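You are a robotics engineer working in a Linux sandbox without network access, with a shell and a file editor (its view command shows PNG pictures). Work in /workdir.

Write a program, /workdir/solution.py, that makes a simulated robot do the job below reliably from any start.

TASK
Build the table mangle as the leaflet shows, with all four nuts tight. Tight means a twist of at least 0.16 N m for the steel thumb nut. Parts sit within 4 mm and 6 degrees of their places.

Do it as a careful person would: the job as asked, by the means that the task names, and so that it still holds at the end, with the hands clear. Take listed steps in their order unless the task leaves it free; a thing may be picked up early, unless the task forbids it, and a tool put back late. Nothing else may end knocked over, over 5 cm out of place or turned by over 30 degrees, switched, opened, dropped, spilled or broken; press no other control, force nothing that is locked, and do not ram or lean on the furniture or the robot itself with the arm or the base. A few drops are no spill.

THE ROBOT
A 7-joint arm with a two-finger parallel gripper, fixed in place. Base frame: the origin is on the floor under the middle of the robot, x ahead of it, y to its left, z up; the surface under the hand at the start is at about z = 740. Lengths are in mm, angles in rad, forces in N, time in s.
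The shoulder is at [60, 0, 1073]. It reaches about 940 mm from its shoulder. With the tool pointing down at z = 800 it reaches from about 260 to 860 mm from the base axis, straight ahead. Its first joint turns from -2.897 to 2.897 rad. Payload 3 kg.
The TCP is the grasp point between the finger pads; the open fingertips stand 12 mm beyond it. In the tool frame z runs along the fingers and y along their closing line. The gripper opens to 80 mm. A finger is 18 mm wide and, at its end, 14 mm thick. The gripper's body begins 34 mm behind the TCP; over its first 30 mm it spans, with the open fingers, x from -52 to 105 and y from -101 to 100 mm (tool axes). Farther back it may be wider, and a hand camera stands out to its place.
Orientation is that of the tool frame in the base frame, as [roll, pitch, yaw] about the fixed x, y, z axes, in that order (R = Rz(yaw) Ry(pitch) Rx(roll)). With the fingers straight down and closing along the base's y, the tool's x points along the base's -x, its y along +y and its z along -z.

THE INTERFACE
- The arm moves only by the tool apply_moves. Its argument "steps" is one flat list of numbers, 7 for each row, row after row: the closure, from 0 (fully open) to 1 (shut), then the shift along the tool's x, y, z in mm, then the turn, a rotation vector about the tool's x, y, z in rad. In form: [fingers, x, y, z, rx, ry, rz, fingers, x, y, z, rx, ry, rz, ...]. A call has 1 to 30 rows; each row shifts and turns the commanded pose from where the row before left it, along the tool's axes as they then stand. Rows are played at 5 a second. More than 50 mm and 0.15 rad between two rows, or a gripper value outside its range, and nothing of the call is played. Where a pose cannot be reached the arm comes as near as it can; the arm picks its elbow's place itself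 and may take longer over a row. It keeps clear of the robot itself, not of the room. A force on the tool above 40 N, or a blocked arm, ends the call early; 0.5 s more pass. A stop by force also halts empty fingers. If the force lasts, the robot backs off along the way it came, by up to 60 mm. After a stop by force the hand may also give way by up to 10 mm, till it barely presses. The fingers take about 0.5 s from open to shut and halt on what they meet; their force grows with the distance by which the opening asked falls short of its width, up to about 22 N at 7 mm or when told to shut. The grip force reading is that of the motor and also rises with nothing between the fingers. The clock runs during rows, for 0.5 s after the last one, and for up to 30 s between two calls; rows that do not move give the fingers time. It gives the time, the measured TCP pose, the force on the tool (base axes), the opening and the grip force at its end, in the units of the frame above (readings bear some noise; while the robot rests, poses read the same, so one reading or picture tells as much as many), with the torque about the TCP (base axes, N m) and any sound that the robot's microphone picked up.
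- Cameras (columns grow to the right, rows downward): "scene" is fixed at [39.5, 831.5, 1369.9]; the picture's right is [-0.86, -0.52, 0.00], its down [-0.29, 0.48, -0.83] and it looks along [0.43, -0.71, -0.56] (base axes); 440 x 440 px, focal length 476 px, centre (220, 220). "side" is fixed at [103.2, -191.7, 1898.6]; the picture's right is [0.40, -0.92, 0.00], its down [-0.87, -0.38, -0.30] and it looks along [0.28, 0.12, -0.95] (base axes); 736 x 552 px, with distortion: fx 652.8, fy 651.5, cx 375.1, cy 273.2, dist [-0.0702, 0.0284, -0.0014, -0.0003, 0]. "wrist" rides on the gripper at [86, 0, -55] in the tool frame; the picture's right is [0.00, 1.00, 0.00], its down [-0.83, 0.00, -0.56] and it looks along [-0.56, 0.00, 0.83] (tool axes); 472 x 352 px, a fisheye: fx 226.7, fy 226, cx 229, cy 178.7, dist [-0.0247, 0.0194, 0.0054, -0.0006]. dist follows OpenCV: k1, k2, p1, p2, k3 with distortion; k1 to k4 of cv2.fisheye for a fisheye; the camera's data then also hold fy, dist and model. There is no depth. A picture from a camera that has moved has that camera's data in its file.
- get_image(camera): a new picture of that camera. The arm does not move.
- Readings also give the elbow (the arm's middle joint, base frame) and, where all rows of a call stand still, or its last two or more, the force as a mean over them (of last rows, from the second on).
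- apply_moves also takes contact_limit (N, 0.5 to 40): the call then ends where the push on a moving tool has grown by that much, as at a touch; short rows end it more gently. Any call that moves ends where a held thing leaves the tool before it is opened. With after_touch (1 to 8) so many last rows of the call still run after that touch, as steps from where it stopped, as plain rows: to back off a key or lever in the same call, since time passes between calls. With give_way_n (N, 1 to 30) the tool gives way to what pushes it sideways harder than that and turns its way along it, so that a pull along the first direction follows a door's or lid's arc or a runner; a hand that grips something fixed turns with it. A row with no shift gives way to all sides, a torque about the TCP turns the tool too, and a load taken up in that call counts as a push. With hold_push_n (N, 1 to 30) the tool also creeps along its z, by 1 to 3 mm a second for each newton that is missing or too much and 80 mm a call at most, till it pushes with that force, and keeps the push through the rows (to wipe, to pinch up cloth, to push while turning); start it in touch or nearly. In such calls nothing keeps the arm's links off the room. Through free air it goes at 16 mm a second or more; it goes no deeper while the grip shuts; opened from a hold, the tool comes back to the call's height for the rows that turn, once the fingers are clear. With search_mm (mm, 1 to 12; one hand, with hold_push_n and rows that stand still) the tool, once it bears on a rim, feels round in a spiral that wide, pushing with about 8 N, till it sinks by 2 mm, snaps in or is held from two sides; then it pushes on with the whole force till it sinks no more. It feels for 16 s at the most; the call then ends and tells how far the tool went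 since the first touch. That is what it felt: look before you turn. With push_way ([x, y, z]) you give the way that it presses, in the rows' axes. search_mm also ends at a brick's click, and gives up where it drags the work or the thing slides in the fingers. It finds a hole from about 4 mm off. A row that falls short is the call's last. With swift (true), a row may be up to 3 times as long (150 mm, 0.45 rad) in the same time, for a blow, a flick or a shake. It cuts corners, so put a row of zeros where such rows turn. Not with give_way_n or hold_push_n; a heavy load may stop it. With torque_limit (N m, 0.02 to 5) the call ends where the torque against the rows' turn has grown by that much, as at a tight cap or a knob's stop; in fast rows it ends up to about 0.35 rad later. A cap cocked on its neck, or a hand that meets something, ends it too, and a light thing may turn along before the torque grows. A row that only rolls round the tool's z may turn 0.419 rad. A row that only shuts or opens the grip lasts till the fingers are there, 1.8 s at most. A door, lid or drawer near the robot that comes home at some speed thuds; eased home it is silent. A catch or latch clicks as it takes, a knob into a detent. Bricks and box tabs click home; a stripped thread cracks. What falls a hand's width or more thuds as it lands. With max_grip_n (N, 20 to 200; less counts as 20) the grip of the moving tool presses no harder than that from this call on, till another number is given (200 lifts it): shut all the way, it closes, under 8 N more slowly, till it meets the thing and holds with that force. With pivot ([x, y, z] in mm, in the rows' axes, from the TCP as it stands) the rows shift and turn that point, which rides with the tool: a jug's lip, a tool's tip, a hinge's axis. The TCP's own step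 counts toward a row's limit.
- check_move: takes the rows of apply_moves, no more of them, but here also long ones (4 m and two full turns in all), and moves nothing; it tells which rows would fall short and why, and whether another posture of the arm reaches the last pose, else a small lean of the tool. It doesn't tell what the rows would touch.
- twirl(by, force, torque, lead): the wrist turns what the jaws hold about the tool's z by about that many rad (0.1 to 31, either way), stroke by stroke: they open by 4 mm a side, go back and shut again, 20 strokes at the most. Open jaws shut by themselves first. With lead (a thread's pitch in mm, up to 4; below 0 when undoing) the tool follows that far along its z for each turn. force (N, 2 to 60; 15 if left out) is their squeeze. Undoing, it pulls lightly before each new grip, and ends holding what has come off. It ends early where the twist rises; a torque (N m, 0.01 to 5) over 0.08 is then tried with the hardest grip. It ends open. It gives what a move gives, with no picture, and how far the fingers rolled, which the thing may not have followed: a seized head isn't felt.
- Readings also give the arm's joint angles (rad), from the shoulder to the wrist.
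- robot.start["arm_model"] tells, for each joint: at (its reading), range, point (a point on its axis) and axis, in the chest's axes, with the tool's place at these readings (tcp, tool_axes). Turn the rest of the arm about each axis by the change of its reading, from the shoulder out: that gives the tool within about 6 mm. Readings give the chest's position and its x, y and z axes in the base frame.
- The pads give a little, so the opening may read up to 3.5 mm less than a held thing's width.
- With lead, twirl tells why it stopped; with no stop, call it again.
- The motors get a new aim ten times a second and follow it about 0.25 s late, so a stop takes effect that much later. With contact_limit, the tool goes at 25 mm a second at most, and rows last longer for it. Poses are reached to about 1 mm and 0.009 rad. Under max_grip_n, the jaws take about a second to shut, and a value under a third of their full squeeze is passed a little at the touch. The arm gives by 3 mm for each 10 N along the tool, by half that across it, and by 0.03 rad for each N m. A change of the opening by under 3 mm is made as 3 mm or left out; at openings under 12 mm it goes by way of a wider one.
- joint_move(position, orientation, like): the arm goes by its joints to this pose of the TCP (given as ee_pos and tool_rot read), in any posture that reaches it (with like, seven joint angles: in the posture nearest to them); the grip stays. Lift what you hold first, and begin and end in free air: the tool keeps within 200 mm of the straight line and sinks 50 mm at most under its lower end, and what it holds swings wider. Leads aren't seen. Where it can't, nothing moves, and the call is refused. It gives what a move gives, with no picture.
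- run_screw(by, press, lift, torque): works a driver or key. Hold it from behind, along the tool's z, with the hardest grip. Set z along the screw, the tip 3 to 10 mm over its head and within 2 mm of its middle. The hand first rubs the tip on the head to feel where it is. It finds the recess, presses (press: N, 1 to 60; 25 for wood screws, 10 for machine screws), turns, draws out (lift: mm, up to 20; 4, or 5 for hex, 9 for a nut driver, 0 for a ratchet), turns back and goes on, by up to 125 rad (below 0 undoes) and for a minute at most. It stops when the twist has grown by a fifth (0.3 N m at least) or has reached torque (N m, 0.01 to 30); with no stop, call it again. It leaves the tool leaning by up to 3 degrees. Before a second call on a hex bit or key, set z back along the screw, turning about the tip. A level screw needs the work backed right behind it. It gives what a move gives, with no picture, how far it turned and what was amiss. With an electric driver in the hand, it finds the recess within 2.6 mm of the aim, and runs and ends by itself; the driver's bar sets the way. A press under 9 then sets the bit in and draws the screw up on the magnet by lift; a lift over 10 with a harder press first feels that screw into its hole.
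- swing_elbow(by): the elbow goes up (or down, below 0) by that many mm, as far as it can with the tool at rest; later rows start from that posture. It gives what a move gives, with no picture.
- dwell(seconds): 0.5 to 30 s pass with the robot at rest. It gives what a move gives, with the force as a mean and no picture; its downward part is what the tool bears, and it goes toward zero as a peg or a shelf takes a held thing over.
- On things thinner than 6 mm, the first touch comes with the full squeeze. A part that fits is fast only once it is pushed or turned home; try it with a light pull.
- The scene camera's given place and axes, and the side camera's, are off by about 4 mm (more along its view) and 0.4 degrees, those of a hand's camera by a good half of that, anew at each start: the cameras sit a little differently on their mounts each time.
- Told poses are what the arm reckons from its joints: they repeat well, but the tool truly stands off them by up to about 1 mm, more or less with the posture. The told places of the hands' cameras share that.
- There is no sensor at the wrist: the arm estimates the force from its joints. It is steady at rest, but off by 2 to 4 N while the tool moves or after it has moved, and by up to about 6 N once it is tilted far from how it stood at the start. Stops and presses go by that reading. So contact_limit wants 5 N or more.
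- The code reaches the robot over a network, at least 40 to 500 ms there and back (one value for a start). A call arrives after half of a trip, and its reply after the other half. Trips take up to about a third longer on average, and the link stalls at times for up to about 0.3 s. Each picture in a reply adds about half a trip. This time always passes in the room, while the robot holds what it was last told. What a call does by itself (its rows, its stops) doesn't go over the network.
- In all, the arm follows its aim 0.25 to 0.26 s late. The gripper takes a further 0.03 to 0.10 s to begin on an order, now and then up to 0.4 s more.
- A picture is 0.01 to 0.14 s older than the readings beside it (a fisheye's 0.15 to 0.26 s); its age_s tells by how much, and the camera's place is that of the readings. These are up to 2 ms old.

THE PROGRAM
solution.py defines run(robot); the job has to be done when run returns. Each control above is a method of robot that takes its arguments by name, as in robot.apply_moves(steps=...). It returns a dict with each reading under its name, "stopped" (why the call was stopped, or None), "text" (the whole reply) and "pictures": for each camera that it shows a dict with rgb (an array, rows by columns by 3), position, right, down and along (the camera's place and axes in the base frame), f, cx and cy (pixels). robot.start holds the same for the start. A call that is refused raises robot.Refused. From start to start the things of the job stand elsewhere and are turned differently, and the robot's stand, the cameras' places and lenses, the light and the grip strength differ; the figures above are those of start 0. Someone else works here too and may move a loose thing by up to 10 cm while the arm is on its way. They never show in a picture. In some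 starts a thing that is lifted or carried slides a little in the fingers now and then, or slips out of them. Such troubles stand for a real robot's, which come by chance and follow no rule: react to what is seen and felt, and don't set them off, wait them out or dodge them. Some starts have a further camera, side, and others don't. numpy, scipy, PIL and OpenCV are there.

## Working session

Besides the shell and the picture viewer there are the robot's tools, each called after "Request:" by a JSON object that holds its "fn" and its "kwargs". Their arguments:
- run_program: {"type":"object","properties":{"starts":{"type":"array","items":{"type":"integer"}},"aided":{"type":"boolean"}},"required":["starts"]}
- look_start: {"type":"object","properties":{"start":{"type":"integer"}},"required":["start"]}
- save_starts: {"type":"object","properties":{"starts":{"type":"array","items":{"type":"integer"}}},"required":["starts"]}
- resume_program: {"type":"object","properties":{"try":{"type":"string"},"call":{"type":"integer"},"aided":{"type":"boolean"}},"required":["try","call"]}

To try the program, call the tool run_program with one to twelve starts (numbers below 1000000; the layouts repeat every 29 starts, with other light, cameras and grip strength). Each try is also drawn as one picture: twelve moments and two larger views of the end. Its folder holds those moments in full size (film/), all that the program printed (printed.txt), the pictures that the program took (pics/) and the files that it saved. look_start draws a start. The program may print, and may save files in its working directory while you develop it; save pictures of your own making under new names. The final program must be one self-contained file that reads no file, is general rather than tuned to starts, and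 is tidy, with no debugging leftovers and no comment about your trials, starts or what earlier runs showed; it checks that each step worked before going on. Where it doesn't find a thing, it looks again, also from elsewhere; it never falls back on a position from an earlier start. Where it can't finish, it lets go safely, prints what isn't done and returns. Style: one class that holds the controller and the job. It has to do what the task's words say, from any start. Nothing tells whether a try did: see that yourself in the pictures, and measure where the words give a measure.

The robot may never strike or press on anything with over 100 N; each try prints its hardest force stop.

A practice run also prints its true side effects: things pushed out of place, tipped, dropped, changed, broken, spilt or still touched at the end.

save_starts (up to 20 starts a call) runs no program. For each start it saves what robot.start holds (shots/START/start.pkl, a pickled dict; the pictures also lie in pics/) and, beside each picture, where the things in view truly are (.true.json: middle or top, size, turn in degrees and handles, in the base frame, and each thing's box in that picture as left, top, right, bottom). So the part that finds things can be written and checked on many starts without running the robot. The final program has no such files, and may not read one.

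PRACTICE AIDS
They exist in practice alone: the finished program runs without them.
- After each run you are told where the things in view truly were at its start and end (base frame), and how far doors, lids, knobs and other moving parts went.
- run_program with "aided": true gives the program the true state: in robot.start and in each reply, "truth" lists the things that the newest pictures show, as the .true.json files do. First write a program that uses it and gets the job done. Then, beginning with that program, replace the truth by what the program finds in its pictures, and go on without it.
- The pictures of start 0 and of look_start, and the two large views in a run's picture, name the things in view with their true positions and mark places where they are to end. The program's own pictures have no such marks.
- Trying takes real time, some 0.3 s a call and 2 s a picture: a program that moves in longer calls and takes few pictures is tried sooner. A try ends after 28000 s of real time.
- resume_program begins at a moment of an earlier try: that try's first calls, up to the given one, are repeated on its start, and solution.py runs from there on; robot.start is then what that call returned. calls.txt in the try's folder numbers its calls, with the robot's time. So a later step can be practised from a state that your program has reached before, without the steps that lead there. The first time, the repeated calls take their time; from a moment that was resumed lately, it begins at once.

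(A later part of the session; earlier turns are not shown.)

View /workdir/view/a.png

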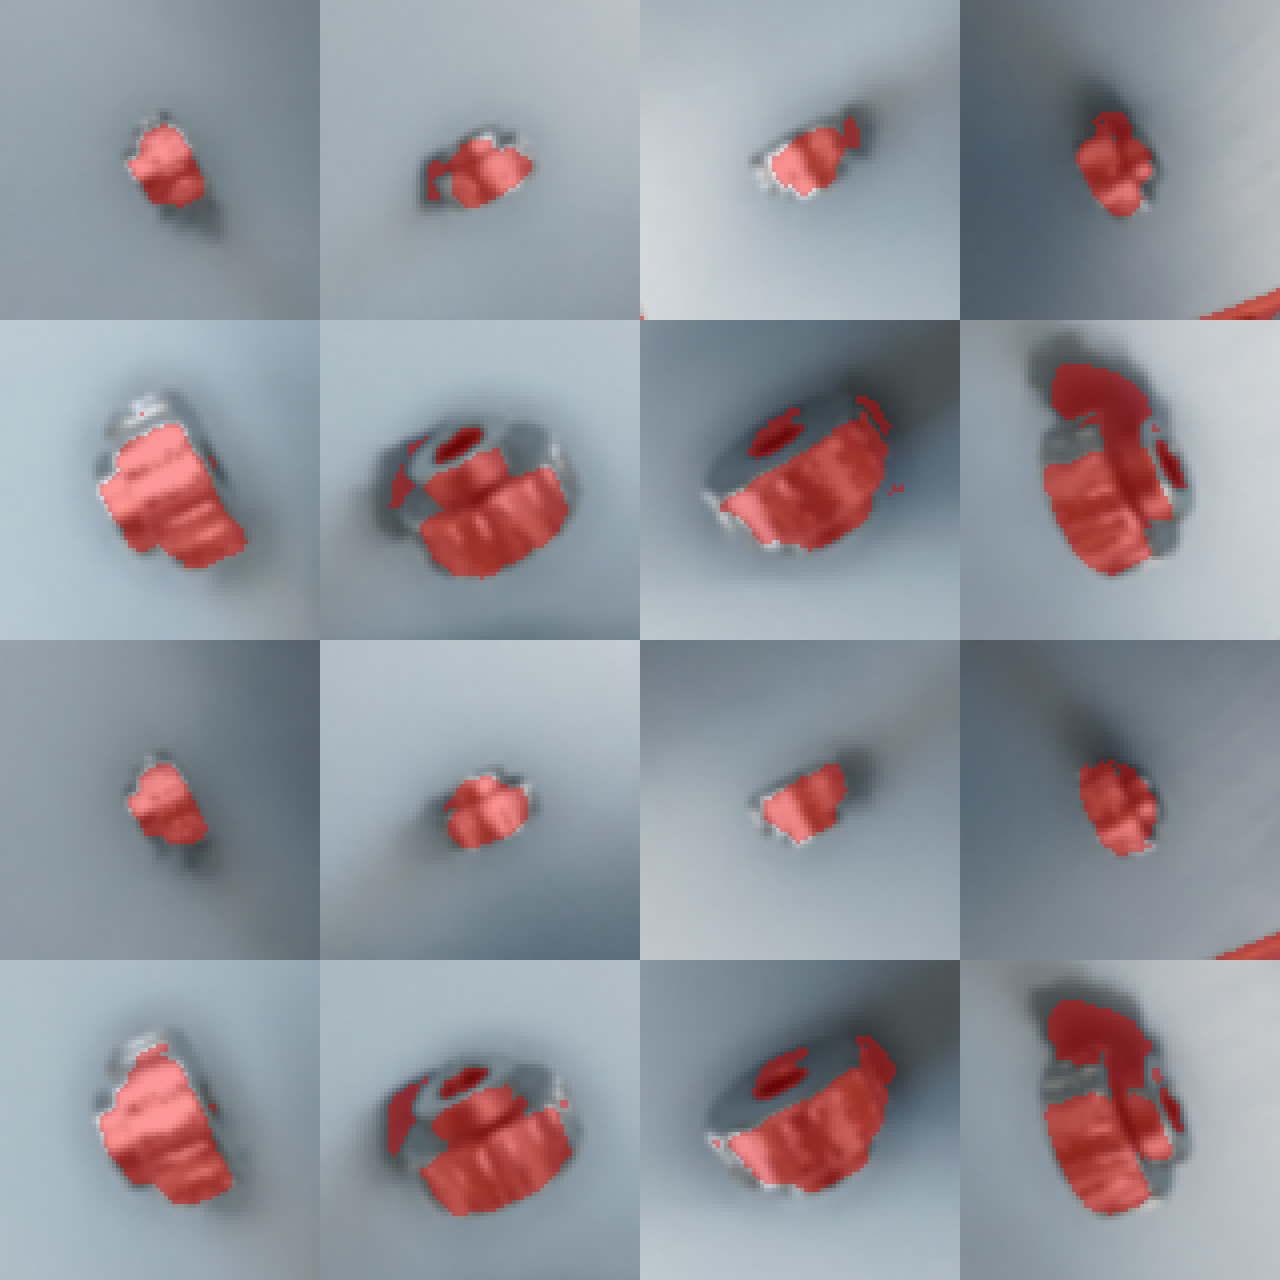

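```bash
cd /workdir; ls; ls dev dev/src runs | head -200; wc -l dev/src/*
```

```text
__pycache__
dev
pics
runs
shots
solution.py
start0
view
dev:
__pycache__
bak
bars.pkl
build.py
colstat.py
core.py
dbg.py
dry.py
dry_a.txt
dry_b.txt
e21.py
ed.py
exp.py
exp_full.py
fk.py
g_job_old.py
last.py
leaf.py
lg.sh
lib.py
mkcache.py
mont.py
o.png
o2.png
p1.py
p2.py
post.npy
src
t1.py
t10.py
t11.py
t12.py
t13.py
t14.py
t15.py
t16.py
t17.py
t18.py
t19.py
t2.py
t20.py
t21.py
t22.py
t23.py
t24.py
t25.py
t3.py
t30.py
t31.py
t32.py
t33.py
t34.py
t35.py
t36.py
t37.py
t38.py
t39.py
t4.py
t40.py
t41.py
t42.py
t43.py
t5.py
t50.py
t51.py
t52.py
t53.py
t54.py
t55.py
t56.py
t57.py
t58.py
t59.py
t6.py
t60.py
t61.py
t62.py
t63.py
t64.py
t7.py
t8.py
t9.py
tab.py
tail.py
truth.py
x_a.py
x_go.py
x_pan.py

dev/src:
a_geometry.py
b_models.py
c_vision.py
d_detect.py
e_arm.py
f_grips.py
g_job.py

runs:
003_start0
004_start0
005_start0
006_start0
007_start0
008_start0
009_start0
010_start0
011_start0
012_start0
013_start0
014_start116
014_start29
014_start58
014_start87
015_start200
015_start201
016_start200
016_start209
016_start213
016_start214
016_start216
016_start223
016_start225
017_start27
018_start0
018_start15
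018_start27
018_start3
019_start0
019_start13
019_start15
019_start27
019_start3
019_start6
020_start0
020_start13
020_start15
020_start27
020_start3
020_start6
021_start0
022_start300
022_start301
022_start303
022_start306
022_start308
022_start309
022_start310
022_start311
022_start312
022_start314
022_start315
022_start318
023_start300
024_start320
024_start321
024_start323
024_start324
024_start326
024_start327
024_start328
024_start331
024_start333
024_start336
024_start342
024_start345
025_start328
026_start336
027_start331
028_start331
029_start331
  202 dev/src/a_geometry.py
  153 dev/src/b_models.py
  164 dev/src/c_vision.py
  261 dev/src/d_detect.py
  171 dev/src/e_arm.py
  168 dev/src/f_grips.py
  723 dev/src/g_job.py
 1842 total
```

```bash
cd /workdir; cat dev/src/a_geometry.py dev/src/b_models.py
```

```text
"""Builds the table mangle of the leaflet. Lengths are in mm, angles in rad, poses are 4x4 matrices."""
import itertools
from contextlib import suppress
from functools import lru_cache
from types import SimpleNamespace as Record

import cv2
import numpy as np
from scipy.sparse import csgraph, csr_matrix
from scipy.spatial import ConvexHull
from scipy.spatial.transform import Rotation

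TABLE = 740.0
DEG = np.pi / 180
X, Y, Z = np.eye(3)


# ---------------------------------------------------------------- poses

def unit(v):
    v = np.asarray(v, float)
    return v / (np.linalg.norm(v, axis=-1, keepdims=True) + 1e-12)


def wrap(angle):
    return (angle + np.pi) % (2 * np.pi) - np.pi


def rot(vector):
    return Rotation.from_rotvec(vector).as_matrix()


def rotvec(R):
    return Rotation.from_matrix(R).as_rotvec()


def pose(p=(0, 0, 0), R=None):
    T = np.eye(4)
    T[:3, 3] = p
    if R is not None:
        T[:3, :3] = R
    return T


def inv(T):
    return pose(-T[:3, :3].T @ T[:3, 3], T[:3, :3].T)


def moved(T, points):
    return np.asarray(points, float) @ T[:3, :3].T + T[:3, 3]


def shifted(T, by):
    return pose(T[:3, 3] + by, T[:3, :3])


def nudged(T, step):
    """T shifted and turned in its own axes."""
    return T @ pose(step[:3], rot(step[3:]))


def heading(T):
    return np.arctan2(T[1, 0], T[0, 0])


def pointing_down(direction):
    """The orientation of a vertical tool whose x, the camera's side, has this heading."""
    return rot(Z * direction) @ np.diag([1.0, -1.0, -1.0])


def between(A, B, share):
    return pose(A[:3, 3] + share * (B[:3, 3] - A[:3, 3]), A[:3, :3] @ rot(share * rotvec(A[:3, :3].T @ B[:3, :3])))


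def gap_between(A, B):
    """Distance and angle between two poses."""
    return np.linalg.norm(A[:3, 3] - B[:3, 3]), np.linalg.norm(rotvec(A[:3, :3].T @ B[:3, :3]))


# ---------------------------------------------------------------- shapes

def box(x, y, z, fillet=0.0, seen=True, turn=None):
    """A box from its three spans. An unseen solid has no edges worth looking for."""
    spans = np.array([x, y, z], float)
    return Record(centre=spans.mean(1), half=np.ptp(spans, axis=1) / 2, R=np.eye(3) if turn is None else turn,
                  round=False, fillet=fillet, seen=seen)


def drum(centre, diameter, length, axis=Z, seen=True):
    R = np.eye(3) if axis[2] else rot(np.cross(Z, axis) * np.pi / 2)
    return Record(centre=np.array(centre, float), half=np.array([diameter, diameter, length]) / 2, R=R,
                  round=True, fillet=0.0, seen=seen)


def bundle(solids):
    return Record(centre=np.array([s.centre for s in solids]), half=np.array([s.half for s in solids]),
                  R=np.array([s.R for s in solids]), round=np.array([s.round for s in solids]))


def solids_at(solids, T):
    return Record(centre=moved(T, solids.centre), half=solids.half, R=T[:3, :3] @ solids.R, round=solids.round)


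def joined(bundles):
    return Record(**{key: np.concatenate([getattr(b, key) for b in bundles]) for key in ("centre", "half", "R", "round")})


def inside(solids, points):
    local = np.abs(np.einsum("psi,sij->psj", points[:, None] - solids.centre, solids.R))
    radius = np.hypot(local[..., 0], local[..., 1])
    return ((local < solids.half).all(2) & (~solids.round | (radius < solids.half[:, 0]))).any(1)


def hidden(solids, eye, points, grow):
    """Which points the solids, grown by a margin, hide from the eye."""
    half = np.maximum(solids.half + grow, 0.1)
    start = np.einsum("si,sij->sj", eye - solids.centre, solids.R)
    ray = np.einsum("pi,sij->psj", points - eye, solids.R) + 1e-9
    low, high = (-half - start) / ray, (half - start) / ray
    enter, leave = np.minimum(low, high).max(2), np.maximum(low, high).min(2)
    a = (ray[..., :2] ** 2).sum(2)
    middle = -(ray[..., :2] * start[:, :2]).sum(2) / a
    chord = middle ** 2 - ((start[:, :2] ** 2).sum(1) - half[:, 0] ** 2) / a
    chord = np.where(solids.round, np.sign(chord) * np.sqrt(np.abs(chord)), np.inf)
    return (np.maximum(np.maximum(enter, middle - chord), 0) < np.minimum(np.minimum(leave, middle + chord), 1)).any(1)


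def ring(count):
    angle = (np.arange(count) + 0.5) * 2 * np.pi / count
    return np.c_[np.cos(angle), np.sin(angle), 0 * angle]


CORNERS = np.array(list(itertools.product((-1.0, 1.0), repeat=3)))
RIMS = np.array([out + end * Z for out in ring(16) for end in (-1, 1)])


def edge_samples(solid, spacing):
    """Rows of: point, tangent, the normals of the two faces, their widths, and the radius of the rounding."""
    half, rows = solid.half, []

    def along(length):
        count = max(2, int(2 * length / spacing)) if length > 0.1 else 0
        return ((np.arange(count) + 0.5) / max(count, 1) * 2 - 1) * length

    if solid.round:
        for end, out in itertools.product((-1, 1), ring(max(12, int(2 * np.pi * half[0] / spacing)))):
            rows.append((out * half[0] + end * half[2] * Z, np.cross(Z, out), out, end * Z, 2 * half[2], 2 * half[0], 0))
        for side, z in itertools.product((-1, 1), along(half[2])):
            rows.append((z * Z, side * Z, 0 * Z, 0 * Z, 0, 0, half[0]))
    else:
        core, axes = half - solid.fillet, np.eye(3)
        for i, one, other in itertools.product(range(3), (-1, 1), (-1, 1)):
            j, k = (i + 1) % 3, (i + 2) % 3
            a, b = one * axes[j], other * axes[k]
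            rows += [(s * axes[i] + a * core[j] + b * core[k], axes[i], a, b, 2 * half[k], 2 * half[j], solid.fillet)
                     for s in along(core[i])]
    return [np.r_[solid.centre + solid.R @ p, solid.R @ t, solid.R @ a, solid.R @ b, rest] for p, t, a, b, *rest in rows]


def make_shape(solids, holes=(), spacing=3.0, **facts):
    """Solids with their visible edges. A hole is (x, y, bottom, top, diameter) and runs along z."""
    whole = bundle(solids)
    rows = np.array([row for s in solids if s.seen for row in edge_samples(s, spacing)]).reshape(-1, 15)
    point, a, b, radius = rows[:, :3], rows[:, 6:9], rows[:, 9:12], rows[:, 14:]
    corner = point + radius * (a + b)
    buried = np.any([inside(whole, corner + 0.3 * way) for way in (a + b, a - b, b - a)], axis=0)
    rows = list(rows[~buried | ~a.any(1)])
    for (x, y, bottom, top, diameter), out in itertools.product(holes, ring(16)):
        for z, face in ((bottom, -Z), (top, Z)):
            rows.append(np.r_[(x, y, z) + out * diameter / 2, np.cross(Z, out), face, face, 99, 99, 0])
    hull = np.concatenate([s.centre + ((RIMS if s.round else CORNERS) * s.half) @ s.R.T for s in solids])
    return Record(solids=whole, edges=np.array(rows), hull=hull, **facts)


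def separation(a, b):
    """A lower bound on the distance between boxes, pair by pair; a and b are (centre, half, R)."""
    R = np.swapaxes(a[2], -1, -2) @ b[2]
    t = np.einsum("ni,nij->nj", b[0] - a[0], a[2])
    size, ha, hb = np.abs(R), a[1], b[1]
    faces_a = np.abs(t) - ha - np.einsum("nij,nj->ni", size, hb)
    faces_b = np.abs(np.einsum("ni,nij->nj", t, R)) - hb - np.einsum("nij,ni->nj", size, ha)
    one, two = [1, 2, 0], [2, 0, 1]
    across = (np.abs(t[:, two, None] * R[:, one] - t[:, one, None] * R[:, two])
              - ha[:, one, None] * size[:, two] - ha[:, two, None] * size[:, one]
              - hb[:, None, one] * size[:, :, two] - hb[:, None, two] * size[:, :, one])
    length = np.sqrt(np.maximum(1 - R ** 2, 1e-9))
    across = np.where(length > 0.05, across / length, -np.inf)
    return np.maximum(np.maximum(faces_a.max(1), faces_b.max(1)), across.max((1, 2)))


def clearance(mover, poses, fixed, enough=30.0):
    """For each pose, how far the mover's solids stay from the fixed ones, counted up to `enough`."""
    poses = np.asarray(poses).reshape(-1, 4, 4)
    centre = np.einsum("pij,sj->psi", poses[:, :3, :3], mover.centre) + poses[:, None, :3, 3]
    R = poses[:, None, :3, :3] @ mover.R
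    reach = np.einsum("psij,sj->psi", np.abs(R), mover.half)
    extent = np.einsum("fij,fj->fi", np.abs(fixed.R), fixed.half)
    p, s, f = np.nonzero((np.abs(centre[:, :, None] - fixed.centre) < reach[:, :, None] + extent + enough).all(3))
    least = np.full(len(poses), enough)
    if len(p):
        np.minimum.at(least, p, separation((centre[p, s], mover.half[s], R[p, s]), (fixed.centre[f], fixed.half[f], fixed.R[f])))
    return least


# ---------------------------------------------------------------- the kit and the hand
# A part's frame has its origin in the middle, x along its length and z up as it is built in. The base's frame has
# its origin on the table amid the four rods, with the pegs on the -x side and the crank on the -y side.

ROD_X, ROD_Y, ROD_TOP = 26.0, 110.0, 165.0
ROD_LEDGE = 147.0  # where the thread ends and the rod grows thicker
PEG_X, PEG_Y, PEG_TOP = -55.0, 60.0, 75.0
PLATE = 12.0
SIDES = (1, -1)
RACK_HEIGHT = 44.0
NUT_PITCH, THREAD_LENGTH = 1.25, 9.5
NUT_TORQUES = (0.3, 0.3, 0.3, 0.26, 0.23)  # N m; less is asked for where the fingers slip before they get there
FINGERTIP = 12.4
LENS = pose((85.6, 0, -55.1), rot(Y * -34.25 * DEG) @ rot(Z * 90 * DEG))  # the hand's camera in the tool's frame
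ROD_ROOM = 84.0  # the rods pass beside the palm till their tips are this far behind the TCP
LEAFLET, LEAFLET_LEAN = (297.0, 423.0), rot(Y * -61.6 * DEG)


def rests(*ways):
    """The poses in which a part may lie on the table, from their turns and heights."""
    return [pose((0, 0, TABLE + height), rot(np.multiply(turn, DEG))) for turn, height in ways]


def part(form, colour, half, solids, holes, lies, grip, either_way_up=True, lookalikes=()):
    """A part of the kit. `body` outlines its coloured bulk; `grip` is where the TCP holds it for building.

    `lookalikes` are the turns about its length that leave its outline as it is, but not the part."""
    body = (RIMS[:, ::-1] if form == "roller" else CORNERS) * half
    if form == "collar":
        body = RIMS * solids[0].half + solids[0].centre
    elif form == "pan":  # its flanks and rim only mirror the table
        body = CORNERS[CORNERS[:, 2] > 0] * np.subtract(half, (2.5, 2.5, 0))
    return make_shape(solids, holes, 2.0 if form == "collar" else 3.0, form=form, colour=colour, half=np.array(half, float),
                      body=body, rests=rests(*lies), grip=np.array(grip, float), either_way_up=either_way_up,
                      lookalikes=[pose(R=rot(X * turn * DEG)) for turn in lookalikes])


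def bar(colour, height, notch, grip):
    top = height / 2
    steps = [((-38, 38), top)]
    lies, lookalikes = [(0 * Z, top), (90 * X, 12)], ()
    if notch:
        steps = [((-6.5, 6.5), top - notch)]
        steps += [(side * np.array(span), z) for side in SIDES for span, z in (((6.5, 8.5), top - 2), ((8.5, 38), top))]
        lies, lookalikes = lies + [(90 * Y, 38)], (90, 180, 270) if top == 12 else (180,)
    solids = [box(span, (-12, 12), (-top, z)) for span, z in steps]
    holes = [(x, 0, -top, top, 9.2) for x in (-ROD_X, ROD_X)]
    return part("bar", colour, (38, 12, top), solids, holes, lies, Z * (grip - top), not notch, lookalikes)


def collar(colour, diameter, height, hub, bore, grip):
    radius, top = diameter / 2, height / 2
    solids = [drum((0, 0, hub / 2), diameter, height - hub)] + [drum((0, 0, hub / 2 - top), 16.3, hub)] * (hub > 0)
    return part("collar", colour, (radius, radius, top), solids, [(0, 0, -top, top, bore)],
                [(0 * Z, top), (90 * X, radius)], Z * (grip - top), not hub, [180] * (hub > 0))


def board():
    holes = [(x, 0, -7, 7, 8.4) for x in (-PEG_Y, PEG_Y)]
    return part("board", "wood", (90, 24, 7), [box((-90, 90), (-24, 24), (-7, 7))], holes, [(0 * Z, 7)], 11.4 * Z)


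def pan():
    """Of the pan, only the rim shows clear edges."""
    solids = [box((-84, 84), (-29, 29), (-9, 3), seen=False)]
    for side in SIDES:
        solids.append(box((-80, 80), (side * 28.1, side * 30), (6.75, 8.65), fillet=0.95))
        solids.append(box((side * 82.1, side * 85), (-25, 25), (6.25, 9.15), fillet=1.45))
    return part("pan", "steel", (85, 30, 9), solids, [], [(0 * Z, 9)], 9.5 * Z, False)


def roller(colour, on_table, *crank):
    """Held a little off its middle, a roller shows one end to the hand's camera."""
    solids = [drum((0, 0, 0), 40.1, 185.8, X), drum((0, 0, 0), 34.4, 191.8, X), drum((0, 0, 0), 11.8, 255, X), *crank]
    return part("roller", colour, (95, 20, 20), solids, [], [(0 * Z, RACK_HEIGHT), on_table], (12, 0, -2))


def base_shape():
    solids = [box((-74.6, 49.6), (-149.3, 149.3), (0, PLATE + 0.5), fillet=3)]
    for y in SIDES:
        solids.append(box((-40, 40), (y * ROD_Y - 12, y * ROD_Y + 12), (0, 40), fillet=2))
        solids += [drum((x * ROD_X, y * ROD_Y, (40 + ROD_TOP) / 2), 7.4, ROD_TOP - 40) for x in SIDES]
        solids += [drum((PEG_X, y * PEG_Y, 37), 16, 50), drum((PEG_X, y * PEG_Y, PEG_TOP - 7), 8, 14)]
        solids += [box((x * 34 - 2, x * 34 + 2), (y * 43 - 10, y * 43 + 10), (PLATE, PLATE + 6), seen=False) for x in SIDES]
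        solids.append(box((-11.5, 11.5), (y * 87, y * 98), (PLATE, PLATE + 6), seen=False))
    return make_shape(solids, spacing=5.0, form="fixture", colour="green")


def rack_shape():
    """The rollers' rack, in the frame of the crank roller lying in it."""
    solids = [box((-55, 55), (-152, 36), (-RACK_HEIGHT, 6 - RACK_HEIGHT))]
    solids += [box((x * 39, x * 53), (y - 31, y + 31), (-RACK_HEIGHT, -3), seen=False) for x in SIDES for y in (0, -110)]
    return make_shape(solids, form="fixture", colour="wood")


def leaflet_shape():
    """The leaflet on its stand, from the middle of its foot."""
    sheet = box((0, LEAFLET[0]), (-LEAFLET[1] / 2, LEAFLET[1] / 2), (-2, 0), turn=LEAFLET_LEAN)
    sheet.centre = LEAFLET_LEAN @ sheet.centre
    return make_shape([sheet, box((100, 190), (-200, 200), (0, 170), seen=False)], spacing=10.0, form="fixture", colour="paper")


SHAPES = {
    "base": base_shape(),
    "rack": rack_shape(),
    "leaflet": leaflet_shape(),
    "crank roller": roller("cream", (-4.3 * Y, 27), drum((141, 0, 0), 75, 12, X), drum((159, 0, 0), 64, 26, X, seen=False)),
    "plain roller": roller("wood", (0 * Z, 20)),
    "feed board": board(),
    "drip pan": pan(),
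    "pressure pad": bar("blue", 14, 0, 14),
    "brass bridge": bar("yellow", 10, 0, 14),
    "red buffer": collar("red", 19.6, 17.6, 0, 8.2, 16),
    "cream bearing": bar("cream", 40, 13, 26),
    "black bearing": bar("black", 24, 12, 18),
    "thumb nut": collar("steel", 25.7, 16, 5, 7.4, 14),
}


def seats(kind, height, xs=(0,), ys=(0,), turn=0):
    return [Record(kind=kind, pose=pose((x, y, height), rot(Z * turn * DEG))) for y in ys for x in xs]


RODS, ENDS = (-ROD_X, ROD_X), (ROD_Y, -ROD_Y)
STEPS = [  # the leaflet's steps, with each part's place on the base
    *seats("black bearing", 52, ys=ENDS), *seats("drip pan", 21, turn=90), *seats("crank roller", 58, turn=-90),
    *seats("cream bearing", 85, ys=ENDS), *seats("plain roller", 98, turn=90), *seats("pressure pad", 112, ys=ENDS),
    *seats("red buffer", 128, RODS, ENDS), *seats("brass bridge", 142, ys=ENDS), *seats("thumb nut", 155, RODS, ENDS),
    *seats("feed board", 69, xs=(PEG_X,), turn=90)]


@lru_cache(maxsize=None)
def fingers(opening):
    """The two fingers in the tool's frame."""
    solids = []
    for side in SIDES:
        inner = opening / 2
        solids.append(box((-9, 9), (side * inner, side * (inner + 14)), (-12, FINGERTIP)))
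        solids.append(box((-10.5, 10.5), (side * (inner + 6.5), side * (inner + 18.5)), (-27, 5), turn=rot(X * side * 20 * DEG)))
        solids.append(box((-10.5, 10.5), (side * inner, side * (inner + 26)), (-34, -22)))
    return bundle(solids)


PALM = bundle([box((-17, 17), (-104, 100), (-60, -34)), box((-20, 20), (-104, 104), (-125, -60))])
WRIST = bundle([box((-54, -29), (-16, 16), (-78, -42)), box((-44, 44), (-90, 60), (-160, -95)), drum((0, 0, -220), 92, 120),
                box((72, 108), (-14, 14), (-82, -45)), box((20, 80), (-10, 10), (-100, -66))])


@lru_cache(maxsize=None)
def hand(opening):
    return joined([fingers(opening), PALM, WRIST])
```

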